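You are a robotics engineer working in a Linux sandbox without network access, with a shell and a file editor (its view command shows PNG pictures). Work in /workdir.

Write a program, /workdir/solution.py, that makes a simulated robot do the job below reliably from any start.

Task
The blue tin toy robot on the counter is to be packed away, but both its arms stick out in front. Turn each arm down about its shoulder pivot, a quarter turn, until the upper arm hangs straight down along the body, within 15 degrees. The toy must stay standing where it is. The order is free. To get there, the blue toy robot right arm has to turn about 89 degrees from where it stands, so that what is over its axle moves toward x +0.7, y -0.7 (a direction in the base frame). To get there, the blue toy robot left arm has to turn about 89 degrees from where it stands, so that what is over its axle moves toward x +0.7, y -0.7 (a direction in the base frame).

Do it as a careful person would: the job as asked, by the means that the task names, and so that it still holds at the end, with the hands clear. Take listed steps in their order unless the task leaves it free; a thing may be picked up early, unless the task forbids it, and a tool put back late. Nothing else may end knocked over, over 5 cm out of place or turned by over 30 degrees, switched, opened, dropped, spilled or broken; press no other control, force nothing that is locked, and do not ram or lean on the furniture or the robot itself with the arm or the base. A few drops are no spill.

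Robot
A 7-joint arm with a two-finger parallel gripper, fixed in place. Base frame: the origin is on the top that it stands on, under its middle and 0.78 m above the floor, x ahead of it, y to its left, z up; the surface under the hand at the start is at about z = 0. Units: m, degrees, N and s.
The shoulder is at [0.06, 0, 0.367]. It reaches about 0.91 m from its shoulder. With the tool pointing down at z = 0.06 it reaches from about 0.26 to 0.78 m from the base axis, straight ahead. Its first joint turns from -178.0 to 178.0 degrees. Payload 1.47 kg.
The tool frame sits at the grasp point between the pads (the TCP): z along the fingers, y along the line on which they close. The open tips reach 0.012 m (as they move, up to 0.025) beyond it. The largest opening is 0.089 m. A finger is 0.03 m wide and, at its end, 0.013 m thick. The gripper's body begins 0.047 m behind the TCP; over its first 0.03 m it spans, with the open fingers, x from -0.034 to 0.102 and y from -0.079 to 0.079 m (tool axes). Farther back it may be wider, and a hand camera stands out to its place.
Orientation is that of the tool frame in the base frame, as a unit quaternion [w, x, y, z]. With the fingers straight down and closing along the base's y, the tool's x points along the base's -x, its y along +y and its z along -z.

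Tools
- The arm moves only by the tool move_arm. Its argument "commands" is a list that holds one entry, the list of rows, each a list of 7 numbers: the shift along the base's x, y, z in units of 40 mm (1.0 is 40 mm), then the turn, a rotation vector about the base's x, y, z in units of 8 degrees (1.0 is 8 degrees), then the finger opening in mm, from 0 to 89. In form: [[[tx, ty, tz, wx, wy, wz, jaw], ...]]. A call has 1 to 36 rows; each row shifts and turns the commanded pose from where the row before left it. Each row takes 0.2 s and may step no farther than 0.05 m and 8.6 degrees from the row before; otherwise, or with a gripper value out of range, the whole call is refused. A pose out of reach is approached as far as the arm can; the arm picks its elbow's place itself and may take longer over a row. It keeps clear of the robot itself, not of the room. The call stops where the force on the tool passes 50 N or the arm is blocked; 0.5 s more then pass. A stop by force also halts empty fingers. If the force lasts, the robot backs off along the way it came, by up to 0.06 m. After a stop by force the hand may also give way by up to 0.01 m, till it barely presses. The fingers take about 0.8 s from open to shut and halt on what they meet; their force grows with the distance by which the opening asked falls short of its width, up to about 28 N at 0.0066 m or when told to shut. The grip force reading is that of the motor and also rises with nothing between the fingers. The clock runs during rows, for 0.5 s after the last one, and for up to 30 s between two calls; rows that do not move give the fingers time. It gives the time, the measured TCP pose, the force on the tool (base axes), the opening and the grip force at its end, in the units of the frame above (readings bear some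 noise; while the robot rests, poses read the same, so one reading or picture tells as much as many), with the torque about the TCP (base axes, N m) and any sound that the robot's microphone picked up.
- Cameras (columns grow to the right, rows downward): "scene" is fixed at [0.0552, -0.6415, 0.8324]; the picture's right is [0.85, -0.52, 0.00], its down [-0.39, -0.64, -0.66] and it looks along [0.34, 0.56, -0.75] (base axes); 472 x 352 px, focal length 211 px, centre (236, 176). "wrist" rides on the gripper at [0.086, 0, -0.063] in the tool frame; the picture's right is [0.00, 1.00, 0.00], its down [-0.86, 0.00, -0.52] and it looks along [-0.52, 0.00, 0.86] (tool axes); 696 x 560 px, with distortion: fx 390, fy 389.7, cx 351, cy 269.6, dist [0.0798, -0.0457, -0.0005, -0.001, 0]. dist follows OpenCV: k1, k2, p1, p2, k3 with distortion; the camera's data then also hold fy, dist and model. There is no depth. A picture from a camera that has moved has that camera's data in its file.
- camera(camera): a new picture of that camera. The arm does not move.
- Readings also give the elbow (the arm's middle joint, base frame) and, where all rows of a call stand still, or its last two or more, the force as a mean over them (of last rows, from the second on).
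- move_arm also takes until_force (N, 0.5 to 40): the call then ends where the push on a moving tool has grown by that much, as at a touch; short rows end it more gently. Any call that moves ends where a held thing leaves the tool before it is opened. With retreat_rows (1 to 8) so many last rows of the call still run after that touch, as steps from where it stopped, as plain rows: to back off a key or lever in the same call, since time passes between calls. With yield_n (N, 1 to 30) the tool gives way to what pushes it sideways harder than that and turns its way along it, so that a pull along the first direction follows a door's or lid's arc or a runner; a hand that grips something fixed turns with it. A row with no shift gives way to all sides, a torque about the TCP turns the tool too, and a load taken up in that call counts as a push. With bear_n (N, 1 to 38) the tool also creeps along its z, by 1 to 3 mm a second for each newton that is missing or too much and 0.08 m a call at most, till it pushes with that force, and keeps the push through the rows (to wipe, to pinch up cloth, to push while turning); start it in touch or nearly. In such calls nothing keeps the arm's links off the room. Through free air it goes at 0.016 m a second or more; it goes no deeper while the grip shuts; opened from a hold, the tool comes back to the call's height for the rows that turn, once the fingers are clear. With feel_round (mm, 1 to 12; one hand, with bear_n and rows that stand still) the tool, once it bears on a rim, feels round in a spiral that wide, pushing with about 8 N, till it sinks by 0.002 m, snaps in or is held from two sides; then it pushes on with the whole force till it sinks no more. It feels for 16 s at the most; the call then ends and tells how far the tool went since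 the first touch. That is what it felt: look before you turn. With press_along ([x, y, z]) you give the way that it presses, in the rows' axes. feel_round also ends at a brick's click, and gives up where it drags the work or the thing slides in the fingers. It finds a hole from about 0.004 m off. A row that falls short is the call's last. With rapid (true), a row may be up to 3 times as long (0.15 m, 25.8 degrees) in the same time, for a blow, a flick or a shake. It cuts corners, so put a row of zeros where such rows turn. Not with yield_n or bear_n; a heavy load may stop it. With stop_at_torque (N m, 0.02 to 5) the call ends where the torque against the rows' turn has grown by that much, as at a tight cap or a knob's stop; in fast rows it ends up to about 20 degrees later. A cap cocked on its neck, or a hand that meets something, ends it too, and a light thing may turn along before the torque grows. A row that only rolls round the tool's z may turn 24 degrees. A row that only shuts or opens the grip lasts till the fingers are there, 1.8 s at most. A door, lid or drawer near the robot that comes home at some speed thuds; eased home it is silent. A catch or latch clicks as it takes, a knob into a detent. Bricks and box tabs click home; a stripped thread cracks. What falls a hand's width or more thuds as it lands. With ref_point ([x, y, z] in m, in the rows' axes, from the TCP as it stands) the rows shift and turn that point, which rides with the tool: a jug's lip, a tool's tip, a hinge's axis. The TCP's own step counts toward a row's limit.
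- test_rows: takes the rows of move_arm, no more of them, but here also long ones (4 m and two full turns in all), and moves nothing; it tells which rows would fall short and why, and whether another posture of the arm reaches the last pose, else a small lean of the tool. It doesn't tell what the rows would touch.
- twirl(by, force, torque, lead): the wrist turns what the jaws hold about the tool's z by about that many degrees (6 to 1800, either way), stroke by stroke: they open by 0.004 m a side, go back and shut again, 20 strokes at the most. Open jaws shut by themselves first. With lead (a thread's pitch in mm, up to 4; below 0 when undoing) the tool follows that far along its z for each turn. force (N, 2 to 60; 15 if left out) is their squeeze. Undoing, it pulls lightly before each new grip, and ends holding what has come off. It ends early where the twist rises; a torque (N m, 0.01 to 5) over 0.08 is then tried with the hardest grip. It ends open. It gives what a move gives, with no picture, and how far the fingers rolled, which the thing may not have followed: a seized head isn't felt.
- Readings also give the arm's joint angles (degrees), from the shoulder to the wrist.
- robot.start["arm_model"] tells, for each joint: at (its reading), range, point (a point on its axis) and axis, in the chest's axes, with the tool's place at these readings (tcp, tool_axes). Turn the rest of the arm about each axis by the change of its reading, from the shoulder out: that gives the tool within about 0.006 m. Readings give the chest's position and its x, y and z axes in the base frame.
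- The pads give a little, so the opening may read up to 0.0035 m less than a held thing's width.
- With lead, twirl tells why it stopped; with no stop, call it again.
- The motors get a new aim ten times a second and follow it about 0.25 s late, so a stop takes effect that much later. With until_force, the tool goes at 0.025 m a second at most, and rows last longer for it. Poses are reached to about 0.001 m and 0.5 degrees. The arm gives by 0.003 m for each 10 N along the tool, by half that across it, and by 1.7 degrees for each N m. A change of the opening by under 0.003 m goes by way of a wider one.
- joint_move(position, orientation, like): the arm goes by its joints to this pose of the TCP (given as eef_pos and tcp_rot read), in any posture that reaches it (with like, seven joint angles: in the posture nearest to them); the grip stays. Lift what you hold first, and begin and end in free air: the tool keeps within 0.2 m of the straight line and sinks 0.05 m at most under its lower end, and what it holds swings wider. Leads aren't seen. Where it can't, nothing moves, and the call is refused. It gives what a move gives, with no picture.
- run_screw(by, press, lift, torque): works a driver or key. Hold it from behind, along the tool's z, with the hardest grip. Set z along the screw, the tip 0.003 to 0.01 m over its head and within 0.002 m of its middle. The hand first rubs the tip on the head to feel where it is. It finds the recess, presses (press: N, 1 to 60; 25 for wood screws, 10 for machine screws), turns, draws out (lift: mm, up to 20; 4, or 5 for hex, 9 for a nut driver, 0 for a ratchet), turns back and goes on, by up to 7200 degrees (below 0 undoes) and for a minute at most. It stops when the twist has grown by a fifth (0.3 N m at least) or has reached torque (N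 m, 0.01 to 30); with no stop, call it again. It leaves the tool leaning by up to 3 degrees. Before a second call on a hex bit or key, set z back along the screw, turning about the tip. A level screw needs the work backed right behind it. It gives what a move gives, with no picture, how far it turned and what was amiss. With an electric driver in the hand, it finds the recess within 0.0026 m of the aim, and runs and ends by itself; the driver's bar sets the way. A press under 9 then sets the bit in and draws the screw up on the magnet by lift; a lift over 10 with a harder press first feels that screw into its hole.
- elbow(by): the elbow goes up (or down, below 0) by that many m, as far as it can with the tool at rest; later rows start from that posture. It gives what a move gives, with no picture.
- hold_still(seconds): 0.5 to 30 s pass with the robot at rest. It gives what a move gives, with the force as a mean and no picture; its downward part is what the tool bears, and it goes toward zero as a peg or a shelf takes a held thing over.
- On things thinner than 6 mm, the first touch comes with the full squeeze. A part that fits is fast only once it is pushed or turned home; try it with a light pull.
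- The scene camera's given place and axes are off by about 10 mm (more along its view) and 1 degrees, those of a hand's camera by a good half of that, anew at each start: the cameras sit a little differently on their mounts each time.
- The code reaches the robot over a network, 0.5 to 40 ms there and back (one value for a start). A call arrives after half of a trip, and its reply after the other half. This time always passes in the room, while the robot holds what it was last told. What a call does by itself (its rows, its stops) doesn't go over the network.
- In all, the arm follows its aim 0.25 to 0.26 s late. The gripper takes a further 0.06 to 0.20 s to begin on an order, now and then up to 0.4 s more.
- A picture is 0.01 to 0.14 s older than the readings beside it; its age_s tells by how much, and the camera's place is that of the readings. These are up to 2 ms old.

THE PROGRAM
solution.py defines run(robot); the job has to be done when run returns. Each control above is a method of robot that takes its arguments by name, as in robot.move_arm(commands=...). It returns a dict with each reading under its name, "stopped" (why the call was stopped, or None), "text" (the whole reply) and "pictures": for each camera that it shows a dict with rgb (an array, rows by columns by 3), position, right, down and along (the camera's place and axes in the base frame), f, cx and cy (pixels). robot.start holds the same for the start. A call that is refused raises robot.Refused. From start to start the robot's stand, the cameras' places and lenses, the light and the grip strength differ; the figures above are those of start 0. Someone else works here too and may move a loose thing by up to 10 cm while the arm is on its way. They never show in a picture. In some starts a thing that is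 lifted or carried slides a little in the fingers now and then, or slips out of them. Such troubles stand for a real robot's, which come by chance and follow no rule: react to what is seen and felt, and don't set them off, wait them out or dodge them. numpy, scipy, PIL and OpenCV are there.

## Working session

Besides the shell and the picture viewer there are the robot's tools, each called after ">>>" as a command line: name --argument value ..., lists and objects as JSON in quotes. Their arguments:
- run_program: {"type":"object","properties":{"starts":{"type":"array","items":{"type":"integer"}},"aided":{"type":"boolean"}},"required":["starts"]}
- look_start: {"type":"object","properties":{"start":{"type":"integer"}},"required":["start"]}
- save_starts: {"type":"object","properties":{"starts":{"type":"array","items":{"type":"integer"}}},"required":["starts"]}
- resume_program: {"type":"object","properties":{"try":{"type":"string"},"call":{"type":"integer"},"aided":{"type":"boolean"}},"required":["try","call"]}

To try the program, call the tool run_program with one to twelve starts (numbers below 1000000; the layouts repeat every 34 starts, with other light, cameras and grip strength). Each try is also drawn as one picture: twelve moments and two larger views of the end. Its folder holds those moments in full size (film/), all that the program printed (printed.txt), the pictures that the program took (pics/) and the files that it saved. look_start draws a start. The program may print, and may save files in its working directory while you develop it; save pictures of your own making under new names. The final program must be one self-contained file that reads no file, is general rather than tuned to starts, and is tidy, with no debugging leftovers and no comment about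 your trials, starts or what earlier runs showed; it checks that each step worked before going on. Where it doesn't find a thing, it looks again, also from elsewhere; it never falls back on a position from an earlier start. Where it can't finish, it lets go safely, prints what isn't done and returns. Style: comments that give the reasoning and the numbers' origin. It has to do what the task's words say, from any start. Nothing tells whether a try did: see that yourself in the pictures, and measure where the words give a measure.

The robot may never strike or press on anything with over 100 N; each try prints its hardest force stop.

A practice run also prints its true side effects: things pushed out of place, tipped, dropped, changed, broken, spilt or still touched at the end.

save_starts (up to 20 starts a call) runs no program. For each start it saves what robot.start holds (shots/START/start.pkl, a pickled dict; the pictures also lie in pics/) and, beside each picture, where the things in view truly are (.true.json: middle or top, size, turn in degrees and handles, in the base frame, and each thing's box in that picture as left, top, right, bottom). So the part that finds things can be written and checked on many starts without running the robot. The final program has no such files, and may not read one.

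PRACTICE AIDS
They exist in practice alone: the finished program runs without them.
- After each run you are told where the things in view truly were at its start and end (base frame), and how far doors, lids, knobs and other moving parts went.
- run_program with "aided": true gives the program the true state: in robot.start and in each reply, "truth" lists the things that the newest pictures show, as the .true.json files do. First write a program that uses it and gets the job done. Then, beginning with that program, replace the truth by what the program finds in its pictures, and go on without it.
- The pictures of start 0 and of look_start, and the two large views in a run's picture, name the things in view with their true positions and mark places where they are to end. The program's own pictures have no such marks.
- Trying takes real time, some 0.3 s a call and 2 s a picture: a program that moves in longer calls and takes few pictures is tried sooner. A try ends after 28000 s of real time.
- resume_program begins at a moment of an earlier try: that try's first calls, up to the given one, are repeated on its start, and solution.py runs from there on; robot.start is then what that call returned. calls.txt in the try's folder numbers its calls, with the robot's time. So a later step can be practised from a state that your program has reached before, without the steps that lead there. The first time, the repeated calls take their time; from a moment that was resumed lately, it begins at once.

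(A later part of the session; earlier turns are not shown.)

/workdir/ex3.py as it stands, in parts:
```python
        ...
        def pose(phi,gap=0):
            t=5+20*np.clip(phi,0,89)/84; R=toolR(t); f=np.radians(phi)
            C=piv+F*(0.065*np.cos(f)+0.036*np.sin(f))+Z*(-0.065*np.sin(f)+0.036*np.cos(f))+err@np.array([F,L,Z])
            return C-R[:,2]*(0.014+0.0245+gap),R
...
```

View /workdir/a.png

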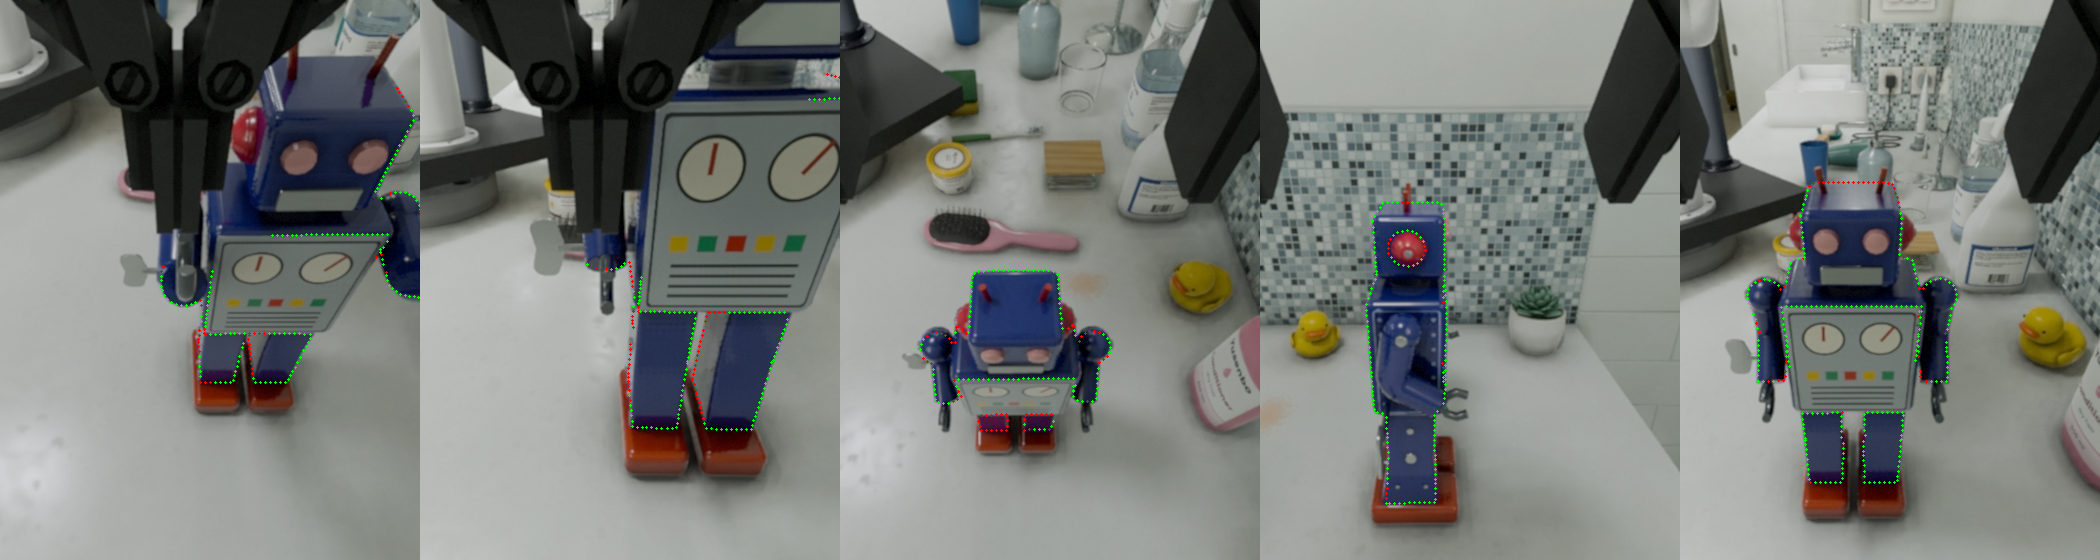

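Create /workdir/solution.py:
```python
"""Turn both arms of the blue tin robot down, leaving the toy standing where it is.

The toy is found by matching the outline of a simple model of it to the blue in
the hand camera's pictures. Each arm is then pressed down by its claw with the
shut fingertips, along the claw's arc about the shoulder pivot. A press from
above points at the toy's feet, so it neither tips nor drags the toy, and unlike
a grip it forgives a few millimetres of error. The toy is measured anew before
and after each press.

Toy frame: origin on the counter between the feet, x ahead of the toy, y to its
left, z up. A `toy` is the array [x, y, heading, right angle, left angle], where
an arm's angle is what it still has to turn. Units are m and degrees.
"""
import cv2
import numpy as np
from scipy.ndimage import map_coordinates
from scipy.optimize import least_squares
from scipy.spatial.transform import Rotation

# ---------------------------------------------------------------- the job

ARM_NAMES = ("right", "left")
HEADING, ANGLES = 2, 3     # places in a `toy` array
TASK_HEADING = -45.0       # the task's direction (+0.7, -0.7): a first guess only
RAISED = 89.0              # the task's turn; the joint has its stop at 0
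# The upper arm is plumb at an angle of 14 (see ELBOW). Midway between that and
# the full quarter turn both are met with 8 degrees to spare, and the arm is
# never driven against its stop, which would rock the toy.
AIM_ANGLE = 7.0
DONE_ANGLE = 12.0          # the task's 15 degrees less the 3 that a fit may be off
MAX_PRESSES = 8            # two are needed; the rest are for repeats

# ---------------------------------------------------------------- the toy's shape
# Measured in hand camera pictures. Arm points are given from the pivot, arm raised.

PIVOTS = np.array([[0, -0.057, 0.205], [0, 0.057, 0.205]])
ELBOW = np.array([0.0351, 0, -0.0095])
WRIST = np.array([0.0601, 0, 0.0168])
# The tip of the claw's rear prong is the claw's top throughout the turn. With
# the 30 mm wide fingertips centred on it, they cannot drop into the claw's mouth.
PRONG = np.array([0.0527, 0, 0.0425])
TOY_MIDDLE = 0.18          # height of the middle of its blue parts

# ---------------------------------------------------------------- the hand

TIP = 0.0245               # the shut fingertips lie this far beyond the TCP
SAFE_HEIGHT = 0.34         # TCP height with the tips 25 mm over the 0.29 m tall toy
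HOME = np.array([0.38, 0.0, 0.45])           # free air ahead of the robot's base
HOME_JOINTS = [0, -30, 0, 125, 0, 85, 45]    # elbow up, wrist far from its limits
TRAVEL_STEP = 0.03         # per row; a row may be 0.05 m long at most
FINE_STEP = 0.005          # 25 mm/s, slow enough to arrive within 1 mm
TURN_STEP = 7.5            # per row; a row may turn 8.6 degrees at most
GUARD_FORCE = 4.0          # N; an arm turns with under 1 N, the reading's noise is 1 N
# The hand leans out to the toy's front as it goes down, to keep the gripper's
# body off the toy's head. The lesser lean still clears it and reaches farther.
START_LEAN, END_LEANS = 5.0, (22.0, 10.0)
HOVER_GAP, NEAR_GAP = 0.07, 0.012            # fingertips to claw, for the last two looks

# ---------------------------------------------------------------- judging pictures

MIN_OVERLAP = 0.45         # of model and blue patch; a right match has 0.65 or more
MIN_AGREEMENT = 0.5        # share of the outline on an edge; a right fit has about 0.75
# The hand camera's stated place is off by some 5 mm and 0.6 degrees (shift, turn).
MOUNT_SPREAD = np.array([0.005] * 3 + [0.6] * 3)
NO_MOUNT_ERROR = np.zeros(6)
TOY_SPREAD = np.array([0.1, 0.1, 30, 30, 30])    # loose: only holds what isn't seen


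class GiveUp(Exception):
    """The job cannot be carried on."""


# ================================================================ geometry

def turn(axis, degrees):
    return Rotation.from_euler(axis, degrees, degrees=True).as_matrix()


def ball(centre, radius, count=120):
    """Points spread evenly over a sphere (a golden-angle spiral)."""
    k = np.arange(count) + 0.5
    z = 1 - 2 * k / count
    around = np.pi * (3 - 5 ** 0.5) * k
    ring = np.sqrt(1 - z * z)
    return centre + radius * np.c_[ring * np.cos(around), ring * np.sin(around), z]


def box(xs, ys, zs, rounding=0.0):
    inward = np.array([rounding, -rounding])
    corners = np.array([(x, y, z) for x in xs + inward for y in ys + inward for z in zs + inward])
    return np.vstack([ball(c, rounding, 40) for c in corners]) if rounding else corners


def disc(centre, normal, radius):
    u, v = np.linalg.svd([normal])[2][1:]
    around = np.linspace(0, 2 * np.pi, 24, endpoint=False)[:, None]
    return centre + radius * (np.cos(around) * u + np.sin(around) * v)


def toy_parts():
    """Convex parts as (arm that carries it or None, is blue, points on its hull)."""
    torso = box((-0.0285, 0.0274), (-0.0425, 0.0425), (0.1227, 0.2198), 0.005)
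    head = box((-0.0228, 0.0260), (-0.0264, 0.0264), (0.2300, 0.2745), 0.005)
    chest_plate = box((0.0274, 0.0279), (-0.0407, 0.0407), (0.1231, 0.2169))
    leg_span = (0.0095, 0.0378)
    thigh = box((-0.019, 0.019), leg_span, (0.08, 0.1227))
    shin = np.vstack([box((-0.019, 0.019), leg_span, (0.08, 0.08)),
                      box((-0.0227, 0.0203), leg_span, (0.023, 0.023))])
    ear = np.vstack([disc([0, 0.0264, 0.2524], [0, 1, 0], 0.0127),
                     disc([0, 0.0380, 0.2524], [0, 1, 0], 0.003)])
    shoulder = ball(np.zeros(3), 0.0113)
    upper_arm = np.vstack([ball(np.zeros(3), 0.0105), ball(ELBOW, 0.0105)])
    forearm = np.vstack([ball(ELBOW, 0.0105), disc(WRIST, WRIST - ELBOW, 0.0092)])
    parts = [(None, True, torso), (None, True, head), (None, False, chest_plate)]
    for arm, mirror in enumerate(([1, -1, 1], [1, 1, 1])):
        parts += [(None, True, thigh * mirror), (None, True, shin * mirror),
                  (None, False, ear * mirror),
                  (arm, True, shoulder), (arm, True, upper_arm), (arm, True, forearm)]
    return parts


PARTS = toy_parts()
BACKGROUND, HIDDEN = len(PARTS), len(PARTS) + 1      # labels beside the parts' numbers
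IS_BLUE = np.array([blue for _, blue, _ in PARTS] + [False, False])
# The shut fingers in the tool frame, with 5 mm more for the camera's mounting error.
FINGERS = np.vstack([box((-0.02, 0.02), (-0.015, 0.015), (TIP + 0.005,) * 2),
                     box((-0.02, 0.02), (-0.045, 0.045), (-0.04, -0.04))])


def place(toy, points, arm=None):
    """Points of the toy's body, or of one of its arms, in the base frame."""
    if arm is not None:
        points = points @ turn("y", RAISED - toy[ANGLES + arm]).T + PIVOTS[arm]
    return points @ turn("z", toy[HEADING]).T + [toy[0], toy[1], 0]


def changed(toy, index, value):
    toy = toy.copy()
    toy[index] = value
    return toy


def has_moved(before, after, distance, degrees):
    return (np.linalg.norm(after[:2] - before[:2]) > distance
            or abs(after[HEADING] - before[HEADING]) > degrees)


def hand_axes(heading, lean):
    """Fingers down, the camera's side towards `heading`, the wrist leaning that way."""
    return turn("z", heading) @ turn("y", lean) @ turn("x", 180)


# ================================================================ seeing

def blueness(rgb):
    """1 on the toy's deep blue, 0 on greys, reds and the greener blues of tiles and labels."""
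    image = cv2.GaussianBlur(rgb.astype(np.float32), (0, 0), 0.8)
    # The brighter half of the picture is counter and wall: it gives the light's colour.
    sample = image[::4, ::4].reshape(-1, 3)
    brightness = sample.sum(axis=1)
    white = np.median(sample[brightness >= np.median(brightness)], axis=0)
    r, g, b = np.moveaxis(image / np.maximum(white, 1), 2, 0)
    # The 0.08 quiets the grain in dark places; the toy's paint scores 0.3 to 0.5.
    return np.clip((b - g - np.abs(r - g)) / (b + 0.08) / 0.3, 0, 1)


class View:
    """A picture with its camera. `hand` is the tool's pose if its fingers are in view."""

    def __init__(self, picture, hand=None):
        self.picture = picture
        self.position = np.array(picture["position"])
        axes = np.column_stack([picture["right"], picture["down"], picture["along"]])
        self.axes = Rotation.from_matrix(axes).as_matrix()
        self.blue = blueness(picture["rgb"])
        self.hidden = np.zeros(self.blue.shape, np.uint8)
        if hand is not None:
            corners = self.project(FINGERS @ hand[1].T + hand[0], NO_MOUNT_ERROR)
            cv2.fillConvexPoly(self.hidden, cv2.convexHull(np.int32(corners)), 1)
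        self.patch = self.toy_patch()

    def project(self, points, mount):
        """Pixels of base frame points; `mount` is the camera's own shift and turn."""
        local = (points - self.position) @ self.axes - mount[:3]
        local = local @ Rotation.from_rotvec(mount[3:], degrees=True).as_matrix()
        # The clip lies outside the picture; farther out the lens formula folds back.
        x, y = np.clip(local[:, :2] / np.maximum(local[:, 2:], 1e-3), -1.4, 1.4).T
        k1, k2, p1, p2, k3 = self.picture.get("dist", np.zeros(5))
        r2 = x * x + y * y
        radial = 1 + r2 * (k1 + r2 * (k2 + r2 * k3))
        u = x * radial + 2 * p1 * x * y + p2 * (r2 + 2 * x * x)
        v = y * radial + 2 * p2 * x * y + p1 * (r2 + 2 * y * y)
        f = self.picture["f"]
        return np.c_[f * u + self.picture["cx"], self.picture.get("fy", f) * v + self.picture["cy"]]

    def toy_patch(self):
        """The largest group of blue pixels, gaps such as the chest plate bridged."""
        mask = (self.blue > 0.65) & (self.hidden == 0)
        bridge = np.ones((int(self.picture["f"] / 12),) * 2, np.uint8)    # about 5 degrees
        _, groups = cv2.connectedComponents(cv2.dilate(np.uint8(mask), bridge))
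        return mask & (groups == np.argmax(np.bincount(groups[mask], minlength=1)))

    def render(self, toy, mount):
        """The label of each pixel, and each part's rim as (number, points, pixels)."""
        placed = [place(toy, points, arm) for arm, _, points in PARTS]
        distances = [np.linalg.norm(points.mean(axis=0) - self.position) for points in placed]
        labels = np.full(self.blue.shape, BACKGROUND, np.uint8)
        rims = []
        for number in np.argsort(distances)[::-1].tolist():    # near parts paint over far ones
            pixels = self.project(placed[number], mount)
            hull = cv2.convexHull(np.float32(pixels), returnPoints=False)[:, 0]
            cv2.fillConvexPoly(labels, np.int32(np.round(pixels[hull] * 8)), number, shift=3)
            rims.append((number, PARTS[number][2][hull], pixels[hull]))
        labels[self.hidden > 0] = HIDDEN
        return labels, rims

    def silhouette(self, toy, mount):
        return IS_BLUE[self.render(toy, mount)[0]]

    def overlap(self, toy, mount):
        model = self.silhouette(toy, mount)
        return (model & self.patch).sum() / max((model | self.patch).sum(), 1)

    def outline(self, toy, mount):
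        """For each part, where it should show an edge of the blue.

        Yields (arm, points 5 px apart, their directions out of the blue in the picture).
        """
        labels, rims = self.render(toy, mount)
        for number, points, pixels in rims:
            sides = np.roll(pixels, -1, axis=0) - pixels
            lengths = np.linalg.norm(sides, axis=1) + 1e-9
            ends = np.r_[0, np.cumsum(lengths)]
            along = np.arange(0, ends[-1], 5.0)
            k = np.searchsorted(ends, along, "right") - 1
            share = ((along - ends[k]) / lengths[k])[:, None]
            spots = pixels[k] + share * sides[k]
            normals = np.c_[sides[k, 1], -sides[k, 0]] / lengths[k, None]
            inside, outside = (
                map_coordinates(labels, (spots + reach * normals).T[::-1], order=0, cval=HIDDEN)
                for reach in (-3, 3))
            shows = (inside == number) & (outside != HIDDEN) & (IS_BLUE[outside] != IS_BLUE[number])
            if shows.any():
                samples = points[k] + share * (np.roll(points, -1, axis=0) - points)[k]
                sign = 1 if IS_BLUE[number] else -1
                yield PARTS[number][0], samples[shows], sign * normals[shows]

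    def edges(self, pixels, normals, reach):
        """How far along its normal the blue ends near each pixel, and whether it does."""
        steps = np.arange(-reach - 3, reach + 3.1, 0.5)
        spots = pixels[:, None] + steps[:, None] * normals[:, None]
        profile = map_coordinates(self.blue, np.moveaxis(spots, 2, 0)[::-1], order=1, mode="nearest")
        drop, steps = profile[:, :-6] - profile[:, 6:], steps[3:-3]    # over 3 px, an edge's blur
        best = np.argmax(drop * np.exp(-0.5 * (steps / reach) ** 2), axis=1)
        weights = np.clip(drop, 0, 1) ** 2 * (np.abs(steps - steps[best, None]) <= 2)
        offsets = weights @ steps / (weights.sum(axis=1) + 1e-9)
        return offsets, drop[np.arange(len(best)), best] > 0.3

    def matches(self, toy, mount, reach):
        """Yields (arm, points, normals, pixels of the edges found for them) per rigid piece."""
        outline = list(self.outline(toy, mount))
        for arm in {piece[0] for piece in outline}:
            points = np.vstack([piece[1] for piece in outline if piece[0] == arm])
            normals = np.vstack([piece[2] for piece in outline if piece[0] == arm])
            pixels = self.project(place(toy, points, arm), mount)
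            offsets, found = self.edges(pixels, normals, reach)
            yield arm, points[found], normals[found], (pixels + offsets[:, None] * normals)[found]

    def agreement(self, toy, mount):
        """The share of the model's outline that lies within 2 px of an edge."""
        hits = []
        for arm, points, normals in self.outline(toy, mount):
            offsets, found = self.edges(self.project(place(toy, points, arm), mount), normals, 3)
            hits.extend(found & (np.abs(offsets) < 2))
        return np.mean(hits) if len(hits) >= 40 else 0.0    # fewer: the toy is all but out of view


def middle_of(mask):
    return np.argwhere(mask).mean(axis=0)[::-1]


def centre_on_patch(view, toy, mount):
    """Slide the toy over the counter till its silhouette's middle meets the patch's."""
    def on_middle_plane(pixel):
        picture = view.picture
        ray = view.axes @ np.r_[(pixel - [picture["cx"], picture["cy"]]) / picture["f"], 1]
        return view.position[:2] + ray[:2] * (TOY_MIDDLE - view.position[2]) / min(ray[2], -0.1)

    target = on_middle_plane(middle_of(view.patch))
    toy = changed(toy, slice(0, 2), target)
    for _ in range(4):
        model = view.silhouette(toy, mount)
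        if model.any():
            toy[:2] += target - on_middle_plane(middle_of(model))
    return toy


def rough_fit(view, guess, mount):
    """The toy's place, to a centimetre or two, wherever it is in the view; or None."""
    if view.patch.sum() < 60:    # a quarter of the toy's pixels in the scene camera
        return None
    candidates = [centre_on_patch(view, changed(guess, HEADING, guess[HEADING] + swing), mount)
                  for swing in range(-45, 46, 15)]
    toy = max(candidates, key=lambda candidate: view.overlap(candidate, mount))
    return toy if view.overlap(toy, mount) >= MIN_OVERLAP else None


def rough_angles(views, toy, mount):
    """Try each arm through its whole range, so that no angle is merely assumed."""
    for index in (ANGLES, ANGLES + 1):
        toy = max((changed(toy, index, angle) for angle in range(0, 121, 10)),
                  key=lambda candidate: sum(view.overlap(candidate, mount) for view in views))
    return toy


def fine_fit(views, toy, mount, calibrate=False):
    """Pull the model's outline onto the edges. Returns toy, mount and the worst agreement.

    With `calibrate` the camera's mounting error is fitted too. That takes views
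    with the hand turned different ways: the error turns with it, the toy doesn't.
    """
    state = np.r_[toy, mount]
    expected = np.r_[toy, NO_MOUNT_ERROR if calibrate else mount]
    spread = np.r_[TOY_SPREAD, MOUNT_SPREAD * (1 if calibrate else 1e-3)]

    def misfit(state, matches, tolerance):
        gaps = [((view.project(place(state, points, arm), state[5:]) - edges) * normals).sum(axis=1)
                for view, arm, points, normals, edges in matches]
        gaps = np.concatenate([[], *gaps])
        # A Cauchy loss, so that glints and shadows, which give false edges, count little.
        damped = np.sign(gaps) * tolerance * np.sqrt(np.log1p((gaps / tolerance) ** 2))
        return np.r_[damped / 2, (state - expected) / spread]    # edges are good to 2 px

    for reach in (20, 20, 12, 8, 5, 4, 3):    # px; from a rough fit's error down to the blur
        matches = [(view, *match) for view in views
                   for match in view.matches(state[:5], state[5:], reach)]
        state = least_squares(misfit, state, args=(matches, reach / 4), x_scale=spread, max_nfev=8).x
    toy, mount = state[:5], state[5:]
    return toy, mount, min(view.agreement(toy, mount) for view in views)


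# ================================================================ moving

def turn_between(axes, goal):
    return Rotation.from_matrix(goal @ axes.T).as_rotvec(degrees=True)


class Hand:
    """Moves the tool to poses, each a (position, axes) in the base frame."""

    def __init__(self, robot):
        self.robot = robot
        self.read(robot.start)
        self.aim = self.pose    # the commanded pose, which the rows count from

    def read(self, reply):
        w, x, y, z = reply["tcp_rot"]
        self.pose = np.array(reply["eef_pos"]), Rotation.from_quat([x, y, z, w]).as_matrix()

    def rows(self, poses, step, opening=0):
        rows = []
        for (here, axes), (there, goal) in zip([self.aim, *poses], poses):
            shift, twist = there - here, turn_between(axes, goal)
            count = int(max(np.linalg.norm(shift) / step, np.linalg.norm(twist) / TURN_STEP)) + 1
            rows += [[*(shift / count / 0.04).tolist(), *(twist / count / 8).tolist(), opening]] * count
        return rows

    def reaches(self, poses):
        reply = self.robot.test_rows(commands=[self.rows(poses, TRAVEL_STEP)])
        return "fall short" not in reply["text"]

    def move(self, poses, step=TRAVEL_STEP, opening=0, **options):
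        """Go through the poses; tells whether the hand arrived at the last."""
        rows = self.rows(poses, step, opening)
        for first in range(0, len(rows), 36):
            reply = self.robot.move_arm(commands=[rows[first:first + 36]], **options)
            self.read(reply)
            if reply["stopped"]:
                break
        # Fast moves end up to 4 mm and 0.7 degrees off; beyond that it fell short,
        # and the next rows count from where it is.
        arrived = (not reply["stopped"]
                   and np.linalg.norm(self.pose[0] - poses[-1][0]) < 0.006
                   and np.linalg.norm(turn_between(self.pose[1], poses[-1][1])) < 2)
        self.aim = poses[-1] if arrived else self.pose
        return arrived

    def creep(self, poses):
        """Move slowly, stopping at anything firmer than the toy's joints."""
        return self.move(poses, FINE_STEP, until_force=GUARD_FORCE)

    def trim(self):
        """Take out what is left of the position error; tells whether it is gone."""
        goal = self.aim
        for _ in range(2):
            if np.linalg.norm(self.pose[0] - goal[0]) > 0.0015:
                self.aim = self.pose[0], goal[1]
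                self.creep([goal])
        return np.linalg.norm(self.pose[0] - goal[0]) < 0.003

    def rise(self, height, opening=0):
        position, axes = self.aim
        self.move([(np.r_[position[:2], max(position[2], height)], axes)], opening=opening)

    def withdraw(self):
        """From beside the toy, back off along the fingers and then go straight up."""
        position, axes = self.aim
        if position[2] < SAFE_HEIGHT - 0.01:
            self.move([(position - 0.025 * axes[:, 2], axes)], 2 * FINE_STEP)
            self.rise(SAFE_HEIGHT)

    def go_home(self):
        """Take up one known posture, so that the elbow stays high over the counter."""
        self.rise(HOME[2])
        position, axes = self.aim
        # The hand swings along with the arm, so its last joint keeps off its limit,
        # and makes its half turn only in the free air at HOME.
        bearing = np.degrees(np.arctan2(position[1], position[0]))
        self.move([(HOME, turn("z", -bearing) @ axes)])
        self.aim = HOME, hand_axes(TASK_HEADING, 0)
        x, y, z, w = Rotation.from_matrix(self.aim[1]).as_quat().tolist()
        reply = self.robot.joint_move(position=HOME.tolist(), orientation=[w, x, y, z],
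                                      like=HOME_JOINTS)
        self.read(reply)
        if reply["stopped"] or np.linalg.norm(self.pose[0] - HOME) > 0.006:
            self.aim = self.pose
            raise GiveUp("the arm did not get into its working posture")

    def look(self, pose=None):
        if pose is not None:
            self.move([pose])    # a view from short of the pose serves as well
        return View(self.robot.camera(camera="wrist")["pictures"]["wrist"], self.pose)


# ================================================================ the job

def viewpoints(toy):
    """Three poses over the toy: the first and last see its arms past the torso, one
    each, and the second, from the side nearer the robot, fixes the camera's error."""
    side = np.sign(-toy[:2] @ turn("z", toy[HEADING])[:2, 1]) or 1
    spots = (((0.03, -0.05 * side, 0.40), 0, 0),
             ((0.02, 0.17 * side, 0.38), 90 * side, 33),
             ((0.06, 0.06 * side, 0.36), 0, 15))
    return [(place(toy, np.array(spot)), hand_axes(toy[HEADING] + swing, lean))
            for spot, swing, lean in spots]


def press_pose(toy, arm, angle, end_lean, gap=0.0):
    """The tool's pose with the fingertips `gap` over the claw of an arm at `angle`."""
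    lean = np.interp(angle, [AIM_ANGLE, RAISED], [end_lean, START_LEAN])
    axes = hand_axes(toy[HEADING], lean)
    prong = place(changed(toy, ANGLES + arm, angle), PRONG, arm)
    return prong - (TIP + gap) * axes[:, 2], axes


class Job:
    def __init__(self, robot):
        self.robot = robot
        self.hand = Hand(robot)
        self.mount = NO_MOUNT_ERROR
        self.toy = np.array([0, 0, TASK_HEADING, RAISED, RAISED])    # its place is not known yet
        self.seen_down = [False, False]

    def search_views(self):
        yield View(self.robot.camera(camera="scene")["pictures"]["scene"]), NO_MOUNT_ERROR
        # The hand camera looks back and to the left, so from this arc it sees the
        # counter ahead without the hand going where nothing has been seen yet.
        for bearing in (-20, 0, -45):
            position = turn("z", bearing) @ [0.58, 0, HOME[2]]
            yield self.hand.look((position, hand_axes(TASK_HEADING, 0))), self.mount

    def search(self):
        """Find roughly where the toy stands."""
        for view, mount in self.search_views():
            found = rough_fit(view, self.toy, mount)
            if found is not None:
                self.toy[:2] = found[:2]
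                return
        raise GiveUp("the toy is not to be seen standing on the counter")

    def measure(self):
        """Fix the toy's place and both arms' angles from three views that agree."""
        for _ in range(5):
            first = self.hand.look(viewpoints(self.toy)[0])
            found = rough_fit(first, self.toy, self.mount)
            if found is None:
                self.search()
                continue
            off_centre = has_moved(self.toy, found, 0.04, 20)
            self.toy = fine_fit([first], rough_angles([first], found, self.mount), self.mount)[0]
            if off_centre:
                continue
            views = [first] + [self.hand.look(pose) for pose in viewpoints(self.toy)[1:]]
            toy, mount, _ = fine_fit(views, self.toy, self.mount, calibrate=True)
            toy, mount, agreement = fine_fit(views, rough_angles(views, toy, mount), mount,
                                             calibrate=True)
            # The views disagree if the toy was moved between them: then take them anew.
            if agreement >= MIN_AGREEMENT:
                self.toy, self.mount = toy, mount
                self.seen_down = [angle <= DONE_ANGLE for angle in toy[ANGLES:]]
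                return
        raise GiveUp("the pictures of the toy do not agree")

    def still_there(self, distance, degrees):
        """One look from where the hand is: does the toy stand as it was measured?"""
        toy, _, agreement = fine_fit([self.hand.look()], self.toy, self.mount)
        return agreement >= MIN_AGREEMENT and not has_moved(self.toy, toy, distance, degrees)

    def press(self, arm):
        """Press one arm down. Returns why it was broken off, or None."""
        hand, toy = self.hand, self.toy
        angle = toy[ANGLES + arm]
        arc = np.linspace(angle, AIM_ANGLE, int((angle - AIM_ANGLE) / 7) + 2)    # chords sag 0.1 mm
        for lean in END_LEANS:
            hover = press_pose(toy, arm, max(angle, RAISED), lean, HOVER_GAP)
            near = press_pose(toy, arm, angle, lean, NEAR_GAP)
            path = [press_pose(toy, arm, step, lean) for step in arc]
            if hand.reaches([hover, near, *path]):
                break
        else:
            raise GiveUp(f"the toy's {ARM_NAMES[arm]} arm is out of reach")

        # The shut tips are 13 mm thick and the claw 5 mm, so 3 mm off still bears well.
        if not hand.move([hover]):
            return "the hand did not get over the claw"
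        if not self.still_there(0.003, 3):
            return "the toy is not where it was measured"
        if not (hand.creep([near]) and hand.trim()):
            return "the hand did not get down to the claw"
        if not self.still_there(0.003, 3):
            return "the toy is not where it was measured"

        # Look halfway, while the toy is still well in view: had the fingers
        # caught on the claw, it would have begun to twist.
        half = len(path) // 2
        if not hand.creep(path[:half]):
            return "the hand was held up"
        self.toy = changed(toy, ANGLES + arm, arc[half - 1])
        if not self.still_there(0.005, 4):
            return "the toy shifted"
        if not hand.creep(path[half:]):
            return "the hand was held up"
        self.toy = changed(toy, ANGLES + arm, AIM_ANGLE)
        return None

    def work(self):
        self.hand.go_home()
        self.search()
        self.measure()
        for _ in range(MAX_PRESSES):
            if all(self.seen_down):
                return
            arm = self.seen_down.index(False)
            before = self.toy
            trouble = self.press(arm)
            self.hand.withdraw()
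            if trouble:
                print(f"The press on the {ARM_NAMES[arm]} arm was broken off: {trouble}.")
            self.measure()
            if has_moved(before, self.toy, 0.01, 10):
                print(f"The toy has moved by {np.linalg.norm(self.toy[:2] - before[:2]):.3f} m "
                      f"and turned by {self.toy[HEADING] - before[HEADING]:.0f} degrees.")

    def report(self):
        for name, down, angle in zip(ARM_NAMES, self.seen_down, self.toy[ANGLES:]):
            if down:
                print(f"The toy's {name} arm is down, {angle:.0f} degrees short of its stop.")
            else:
                print(f"Not done: the toy's {name} arm has not been seen hanging down.")


def run(robot):
    job = Job(robot)
    try:
        job.work()
    except (GiveUp, robot.Refused) as reason:
        print(f"Stopping: {reason}.")
    job.hand.withdraw()
    job.hand.rise(HOME[2], opening=89)
    job.report()
```

```text
Existing file was successfully overwritten at /workdir/solution.py
```

```bash
cd /workdir; cat > t3.py <<'E'
from solution import *
import pickle,json,time
np.set_printoptions(precision=1,suppress=True,linewidth=200)
print(hand_axes(-45,25).round(2)*100)
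g=np.array([0,0,-45,89,89.])
for s in range(34):
    d=pickle.load(open(f'shots/{s}/start.pkl','rb')); th={}
    for c in ('scene','wrist'):
        for t in json.load(open(f'shots/{s}/pics/000_{c}.true.json'))['things']: th.setdefault(t['name'],t)
    c=(np.array(th['blue toy robot right arm']['pivot'])+th['blue toy robot left arm']['pivot'])[:2]/2
    o=[]
    for n in ('scene','wrist'):
        t0=time.time(); v=View(d['pictures'][n]); t=rough_fit(v,g,NO_MOUNT_ERROR)
        o.append(f"{n} {v.patch.sum():6d} "+('None' if t is None else f"{str((t[:2]-c)*1000):14s} {t[2]:4.0f} ov {v.overlap(t,NO_MOUNT_ERROR):.2f}"))
    print(s,*o,round(time.time()-t0,2))
E
python t3.py
```

```text
[[ 64. -71. -30.]
 [-64. -71.  30.]
 [-42.   0. -91.]]
0 scene    463 [20.9  3.2]     -45 ov 0.65 wrist  17492 [-13.9   7.8]   -45 ov 0.66 0.47
1 scene    848 [ -9.2 -11.9]   -45 ov 0.70 wrist  12344 [13.2 -2.6]     -45 ov 0.79 0.44
2 scene    675 [ 18.  -28.3]   -45 ov 0.72 wrist   9241 [-16.5  -6.3]   -45 ov 0.53 0.46
3 scene   1124 [-2.5 22.2]     -45 ov 0.61 wrist  20779 [ 1.1 -5.3]     -75 ov 0.83 0.46
4 scene    632 [6.3 1.6]       -45 ov 0.70 wrist  15674 [-1.  -9.6]     -45 ov 0.86 0.49
5 scene    451 [14.5  7.2]     -45 ov 0.62 wrist  13023 [3.7 2.5]       -60 ov 0.65 0.36
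6 scene   1157 [-0.6  8.6]     -45 ov 0.66 wrist  17110 [-5.2  5.3]     -45 ov 0.87 0.5
7 scene    924 [ 2.5 19.4]     -45 ov 0.73 wrist  12118 [-7.8  8.2]     -45 ov 0.84 0.4
8 scene    581 [-7.6 20.1]     -45 ov 0.65 wrist  12284 [  8.5 -10.3]   -45 ov 0.85 0.39
9 scene    599 [  7.  -19.3]   -45 ov 0.69 wrist  14701 [-17.8  -2.2]   -45 ov 0.61 0.34
10 scene   1063 [-2.5 22.8]     -45 ov 0.76 wrist  14697 [5.9 0.6]       -45 ov 0.62 0.45
11 scene    773 [-11.3  11.7]   -45 ov 0.66 wrist   3440 None 0.51
12 scene    980 [ 5.1 14.5]     -45 ov 0.70 wrist  11009 [-8.3  2.5]     -60 ov 0.75 0.47
13 scene   1147 [23.3  6.5]     -45 ov 0.82 wrist  14191 [-2.   7.1]     -45 ov 0.75 0.49
14 scene    548 [  8.7 -18.3]   -45 ov 0.66 wrist  14445 [-17.6   0.5]   -45 ov 0.66 0.5
15 scene    896 [-4.2  3.2]     -45 ov 0.70 wrist  27159 [-7.9 -4.4]     -45 ov 0.82 0.53
16 scene   1288 [-12.9  -6.9]   -45 ov 0.73 wrist  20561 [-16.8  11.7]   -60 ov 0.65 0.49
17 scene    821 [ -9.2 -18.4]   -45 ov 0.70 wrist  38198 [-5.1 -4.5]     -45 ov 0.84 0.43
18 scene   1161 [-2.6 -6.7]     -45 ov 0.82 wrist  10203 [-16.2  -1.3]   -45 ov 0.79 0.41
19 scene   1013 [ -2.3 -21.2]   -45 ov 0.76 wrist  14952 [-39.3  11.8]   -30 ov 0.52 0.46
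20 scene   1192 [ 2.5 15.6]     -45 ov 0.77 wrist   9162 [-22.1 -13.8]   -45 ov 0.48 0.49
21 scene    753 [-13.9  24.1]   -45 ov 0.69 wrist  20315 [7.4 1.4]       -45 ov 0.79 0.35
22 scene   1167 [ 7.6 -2.2]     -45 ov 0.82 wrist  16702 [7.6 1.1]       -45 ov 0.72 0.45
23 scene    930 [ 4.7 29.7]     -45 ov 0.65 wrist  11567 [-13.7  20.6]   -45 ov 0.78 0.51
24 scene   1011 [28.  10.5]     -45 ov 0.68 wrist  21690 [-16.1   8.5]   -45 ov 0.63 0.46
25 scene   1052 [-10.2 -16.1]   -45 ov 0.64 wrist  12824 [-15.1  13.5]   -45 ov 0.81 0.4
26 scene   1138 [-6.2 15.3]     -45 ov 0.70 wrist  32938 [-4.2 12.7]     -45 ov 0.89 0.43
27 scene    636 [-10.7   0.1]   -45 ov 0.68 wrist  14131 [13.7 -3.3]     -45 ov 0.66 0.52
28 scene   1021 [27.9 -7. ]     -45 ov 0.83 wrist   3519 [-14.9  33.4]   -75 ov 0.49 0.5
29 scene   1558 [-17.6   9.9]   -45 ov 0.72 wrist  10564 [-7.6  8.7]     -45 ov 0.79 0.51
30 scene   1627 [13.9 14.7]     -45 ov 0.77 wrist  21874 [-19.   2.]     -60 ov 0.84 0.45
31 scene   1342 [ -6.4 -12.6]   -45 ov 0.73 wrist  37063 [ 1.2 -2.9]     -60 ov 0.86 0.47
32 scene    582 [  0.8 -16. ]   -45 ov 0.76 wrist  10989 [-0.4  7. ]     -45 ov 0.86 0.53
33 scene    946 [  2.1 -19.1]   -45 ov 0.71 wrist  13452 [6.  0.2]       -45 ov 0.86 0.42
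```

>>> run_program --starts '[0,1,4,6]'

```text
start 0: the program ran to its end; ended at 91 s after 44 calls; force stops 0; side effects: none; picture: runs/008_start0/film.png
truly, at the start (base frame, m): blue toy robot right arm middle [0.518, -0.204, 0.203], turned to 89.1 degrees (shut 0.0, open 120.0); blue toy robot left arm middle [0.6, -0.122, 0.203], turned to 89.1 degrees (shut 0.0, open 120.0); blue toy robot middle [0.539, -0.143, 0.145], turned 45.0 degrees; conditioner bottle flip lid middle [0.686, 0.035, 0.2], turned to -0.0 degrees (shut 0.0, open 150.0); winding key middle [0.468, -0.189, 0.135], turned to -0.0 degrees (shut 0.0, open 360.0); spray bottle middle [0.467, 0.24, 0.135], turned -135.0 degrees; hairbrush middle [0.34, 0.028, 0.02], turned -143.0 degrees; cotton bud box lid middle [0.329, 0.202, 0.042], turned 45.0 degrees; lid middle [0.198, 0.057, 0.048], turned -45.0 degrees; cotton bud box middle [0.329, 0.202, 0.02], turned 45.0 degrees; conditioner bottle middle [0.686, 0.035, 0.097], turned -45.0 degrees; body butter jar middle [0.198, 0.057, 0.025], turned -45.0 degrees
truly, at the end (base frame, m): blue toy robot right arm middle [0.499, -0.184, 0.175], turned to 8.1 degrees (shut 0.0, open 120.0); blue toy robot left arm middle [0.58, -0.102, 0.175], turned to 7.5 degrees (shut 0.0, open 120.0); winding key middle [0.468, -0.189, 0.135], turned to -0.0 degrees (shut 0.0, open 360.0); blue toy robot middle [0.539, -0.143, 0.145], turned 45.0 degrees; conditioner bottle flip lid middle [0.686, 0.035, 0.2], turned to -0.0 degrees (shut 0.0, open 150.0)
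truly, parts that move: blue toy robot right arm turns from 0 (shut) to 120 (open) degrees: 89.1 at the start, 8.1 to 89.1 on the way, 8.1 at the end; blue toy robot left arm turns from 0 (shut) to 120 (open) degrees: 89.1 at the start, 7.5 to 89.1 on the way, 7.5 at the end; conditioner bottle flip lid turns from 0 (shut) to 150 (open) degrees: -0 at the start, -0 to -0 on the way, -0 at the end; winding key turns from 0 (shut) to 360 (open) degrees: -0 at the start, -0 to -0 on the way, -0 at the end; spray bottle trigger turns from 0 (shut) to 20 (open) degrees: -0 at the start, -0 to -0 on the way, -0 at the end
The toy's right arm is down, 8 degrees short of its stop.
The toy's left arm is down, 7 degrees short of its stop.

start 1: the program ran to its end; ended at 90 s after 44 calls; force stops 0; side effects: none; picture: runs/008_start1/film.png
truly, at the start (base frame, m): blue toy robot right arm middle [0.482, -0.098, 0.203], turned to 89.1 degrees (shut 0.0, open 120.0); blue toy robot left arm middle [0.564, -0.016, 0.203], turned to 89.1 degrees (shut 0.0, open 120.0); winding key middle [0.432, -0.083, 0.135], turned to -0.0 degrees (shut 0.0, open 360.0); blue toy robot middle [0.503, -0.037, 0.145], turned 45.0 degrees; conditioner bottle flip lid middle [0.65, 0.141, 0.2], turned to -0.0 degrees (shut 0.0, open 150.0)
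truly, at the end (base frame, m): blue toy robot right arm middle [0.463, -0.078, 0.175], turned to 8.3 degrees (shut 0.0, open 120.0); blue toy robot left arm middle [0.544, 0.004, 0.175], turned to 6.7 degrees (shut 0.0, open 120.0); winding key middle [0.432, -0.083, 0.135], turned to -0.0 degrees (shut 0.0, open 360.0); blue toy robot middle [0.503, -0.037, 0.145], turned 45.0 degrees; conditioner bottle flip lid middle [0.65, 0.141, 0.2], turned to -0.0 degrees (shut 0.0, open 150.0)
truly, parts that move: blue toy robot right arm turns from 0 (shut) to 120 (open) degrees: 89.1 at the start, 8.3 to 89.1 on the way, 8.3 at the end; blue toy robot left arm turns from 0 (shut) to 120 (open) degrees: 89.1 at the start, 6.7 to 89.1 on the way, 6.7 at the end; winding key turns from 0 (shut) to 360 (open) degrees: -0 at the start, -0 to -0 on the way, -0 at the end; conditioner bottle flip lid turns from 0 (shut) to 150 (open) degrees: -0 at the start, -0 to -0 on the way, -0 at the end; spray bottle trigger turns from 0 (shut) to 20 (open) degrees: -0 at the start, -0 to -0 on the way, -0 at the end
The toy's right arm is down, 8 degrees short of its stop.
The toy's left arm is down, 6 degrees short of its stop.

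start 4: the program ran to its end; ended at 87 s after 44 calls; force stops 0; side effects: none; picture: runs/008_start4/film.png
truly, at the start (base frame, m): blue toy robot right arm middle [0.482, -0.098, 0.203], turned to 89.1 degrees (shut 0.0, open 120.0); blue toy robot left arm middle [0.564, -0.016, 0.203], turned to 89.1 degrees (shut 0.0, open 120.0); winding key middle [0.432, -0.083, 0.135], turned to -0.0 degrees (shut 0.0, open 360.0); blue toy robot middle [0.503, -0.037, 0.145], turned 45.0 degrees
truly, at the end (base frame, m): blue toy robot right arm middle [0.462, -0.078, 0.175], turned to 6.2 degrees (shut 0.0, open 120.0); blue toy robot left arm middle [0.544, 0.004, 0.175], turned to 6.3 degrees (shut 0.0, open 120.0); winding key middle [0.432, -0.083, 0.135], turned to -0.0 degrees (shut 0.0, open 360.0); blue toy robot middle [0.503, -0.037, 0.145], turned 45.0 degrees; conditioner bottle flip lid middle [0.65, 0.141, 0.2], turned to -0.0 degrees (shut 0.0, open 150.0)
truly, parts that move: blue toy robot right arm turns from 0 (shut) to 120 (open) degrees: 89.1 at the start, 6.2 to 89.1 on the way, 6.2 at the end; blue toy robot left arm turns from 0 (shut) to 120 (open) degrees: 89.1 at the start, 6.3 to 89.1 on the way, 6.3 at the end; winding key turns from 0 (shut) to 360 (open) degrees: -0 at the start, -0 to -0 on the way, -0 at the end; conditioner bottle flip lid turns from 0 (shut) to 150 (open) degrees: -0 at the start, -0 to -0 on the way, -0 at the end; spray bottle trigger turns from 0 (shut) to 20 (open) degrees: -0 at the start, -0 to -0 on the way, -0 at the end
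The toy's right arm is down, 6 degrees short of its stop.
The toy's left arm is down, 5 degrees short of its stop.

start 6: the program ran to its end; ended at 89 s after 44 calls; force stops 0; side effects: none; picture: runs/008_start6/film.png
truly, at the start (base frame, m): blue toy robot right arm middle [0.518, -0.204, 0.203], turned to 89.1 degrees (shut 0.0, open 120.0); blue toy robot left arm middle [0.6, -0.122, 0.203], turned to 89.1 degrees (shut 0.0, open 120.0); spray bottle trigger middle [0.493, 0.266, 0.225], turned to -0.0 degrees (shut 0.0, open 20.0); lid middle [0.354, 0.368, 0.202], turned -45.0 degrees; spray bottle middle [0.467, 0.24, 0.135], turned -135.0 degrees; cotton bud box lid middle [0.329, 0.202, 0.042], turned 45.0 degrees; lid middle [0.198, 0.057, 0.048], turned -45.0 degrees; mouthwash bottle middle [0.354, 0.368, 0.107], turned -45.0 degrees; cotton bud box middle [0.329, 0.202, 0.02], turned 45.0 degrees; body butter jar middle [0.198, 0.057, 0.025], turned -45.0 degrees; hairbrush middle [0.34, 0.028, 0.02], turned -143.0 degrees; soap pump middle [0.067, 0.378, 0.165], slid to -0.0 (shut 0.0, open 0.016); toothbrush middle [0.163, 0.177, 0.008], turned 53.0 degrees; conditioner bottle flip lid middle [0.686, 0.035, 0.2], turned to -0.0 degrees (shut 0.0, open 150.0); tumbler middle [0.212, 0.354, 0.046], turned -45.0 degrees
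truly, at the end (base frame, m): blue toy robot right arm middle [0.498, -0.184, 0.175], turned to 6.7 degrees (shut 0.0, open 120.0); blue toy robot left arm middle [0.58, -0.102, 0.175], turned to 6.1 degrees (shut 0.0, open 120.0); winding key middle [0.468, -0.189, 0.135], turned to -0.0 degrees (shut 0.0, open 360.0); blue toy robot middle [0.539, -0.143, 0.145], turned 45.0 degrees; conditioner bottle flip lid middle [0.686, 0.035, 0.2], turned to -0.0 degrees (shut 0.0, open 150.0)
truly, parts that move: blue toy robot right arm turns from 0 (shut) to 120 (open) degrees: 89.1 at the start, 6.7 to 89.1 on the way, 6.7 at the end; blue toy robot left arm turns from 0 (shut) to 120 (open) degrees: 89.1 at the start, 6.1 to 89.1 on the way, 6.1 at the end; spray bottle trigger turns from 0 (shut) to 20 (open) degrees: -0 at the start, -0 to -0 on the way, -0 at the end; soap pump slides from 0 (shut) to 16 (open) mm: -0 at the start, -0 to -0 on the way, -0 at the end; conditioner bottle flip lid turns from 0 (shut) to 150 (open) degrees: -0 at the start, -0 to -0 on the way, -0 at the end; winding key turns from 0 (shut) to 360 (open) degrees: -0 at the start, -0 to -0 on the way, -0 at the end
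The toy's right arm is down, 6 degrees short of its stop.
The toy's left arm is down, 6 degrees short of its stop.
```

View /workdir/runs/008_start6/film.png

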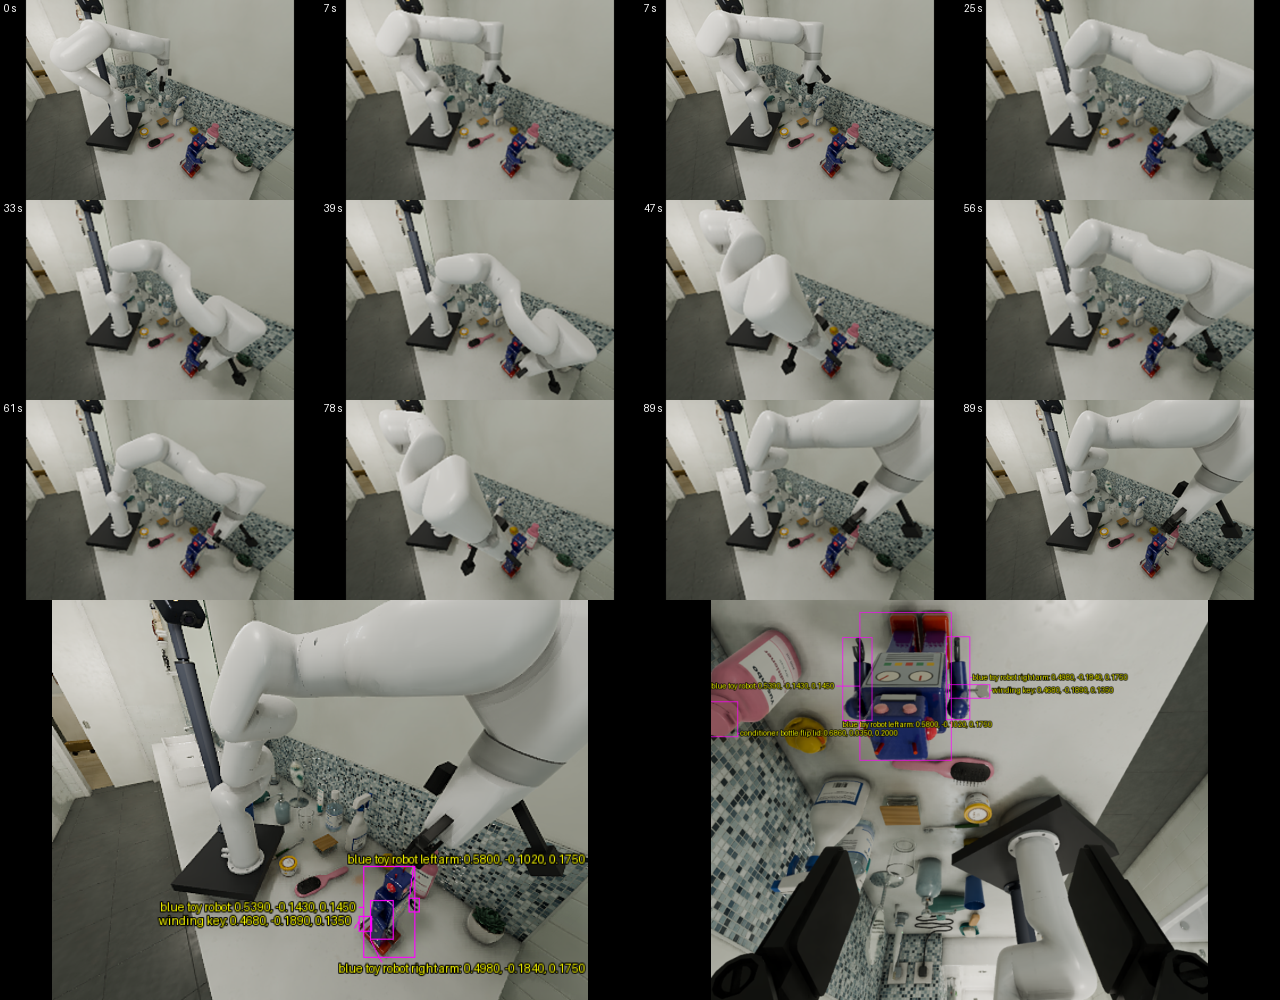

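```bash
cd /workdir; cp solution.py v1.py; tr '\n' ';' < runs/008_start6/calls.txt; python - <<'E'
import cv2,numpy as np,glob
fs=sorted(glob.glob('runs/008_start6/pics/*wrist.png'))[1:]
ims=[cv2.resize(cv2.imread(f)[::-1,::-1],None,fx=.5,fy=.5,interpolation=cv2.INTER_AREA) for f in fs]
while len(ims)%5: ims.append(ims[0]*0)
cv2.imwrite('a.png',np.vstack([np.hstack(ims[i:i+5]) for i in range(0,len(ims),5)]))
E
```

```text
1 1.0 s move_arm;2 2.7 s move_arm;3 6.9 s joint_move;4 7.0 s camera;5 9.7 s move_arm;6 9.7 s camera;7 14.7 s move_arm;8 14.7 s camera;9 17.9 s move_arm;10 17.9 s camera;11 24.7 s test_rows;12 25.6 s move_arm;13 25.6 s camera;14 29.4 s move_arm;15 29.4 s camera;16 33.4 s move_arm;17 33.4 s camera;18 37.8 s move_arm;19 38.9 s move_arm;20 40.4 s move_arm;21 42.0 s move_arm;22 42.0 s camera;23 47.0 s move_arm;24 47.0 s camera;25 50.2 s move_arm;26 50.2 s camera;27 55.6 s test_rows;28 56.9 s move_arm;29 56.9 s camera;30 60.6 s move_arm;31 61.4 s move_arm;32 61.4 s camera;33 65.5 s move_arm;34 65.5 s camera;35 69.7 s move_arm;36 70.8 s move_arm;37 72.3 s move_arm;38 73.6 s move_arm;39 73.6 s camera;40 78.3 s move_arm;41 78.3 s camera;42 81.7 s move_arm;43 81.7 s camera;44 89.1 s move_arm;
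```

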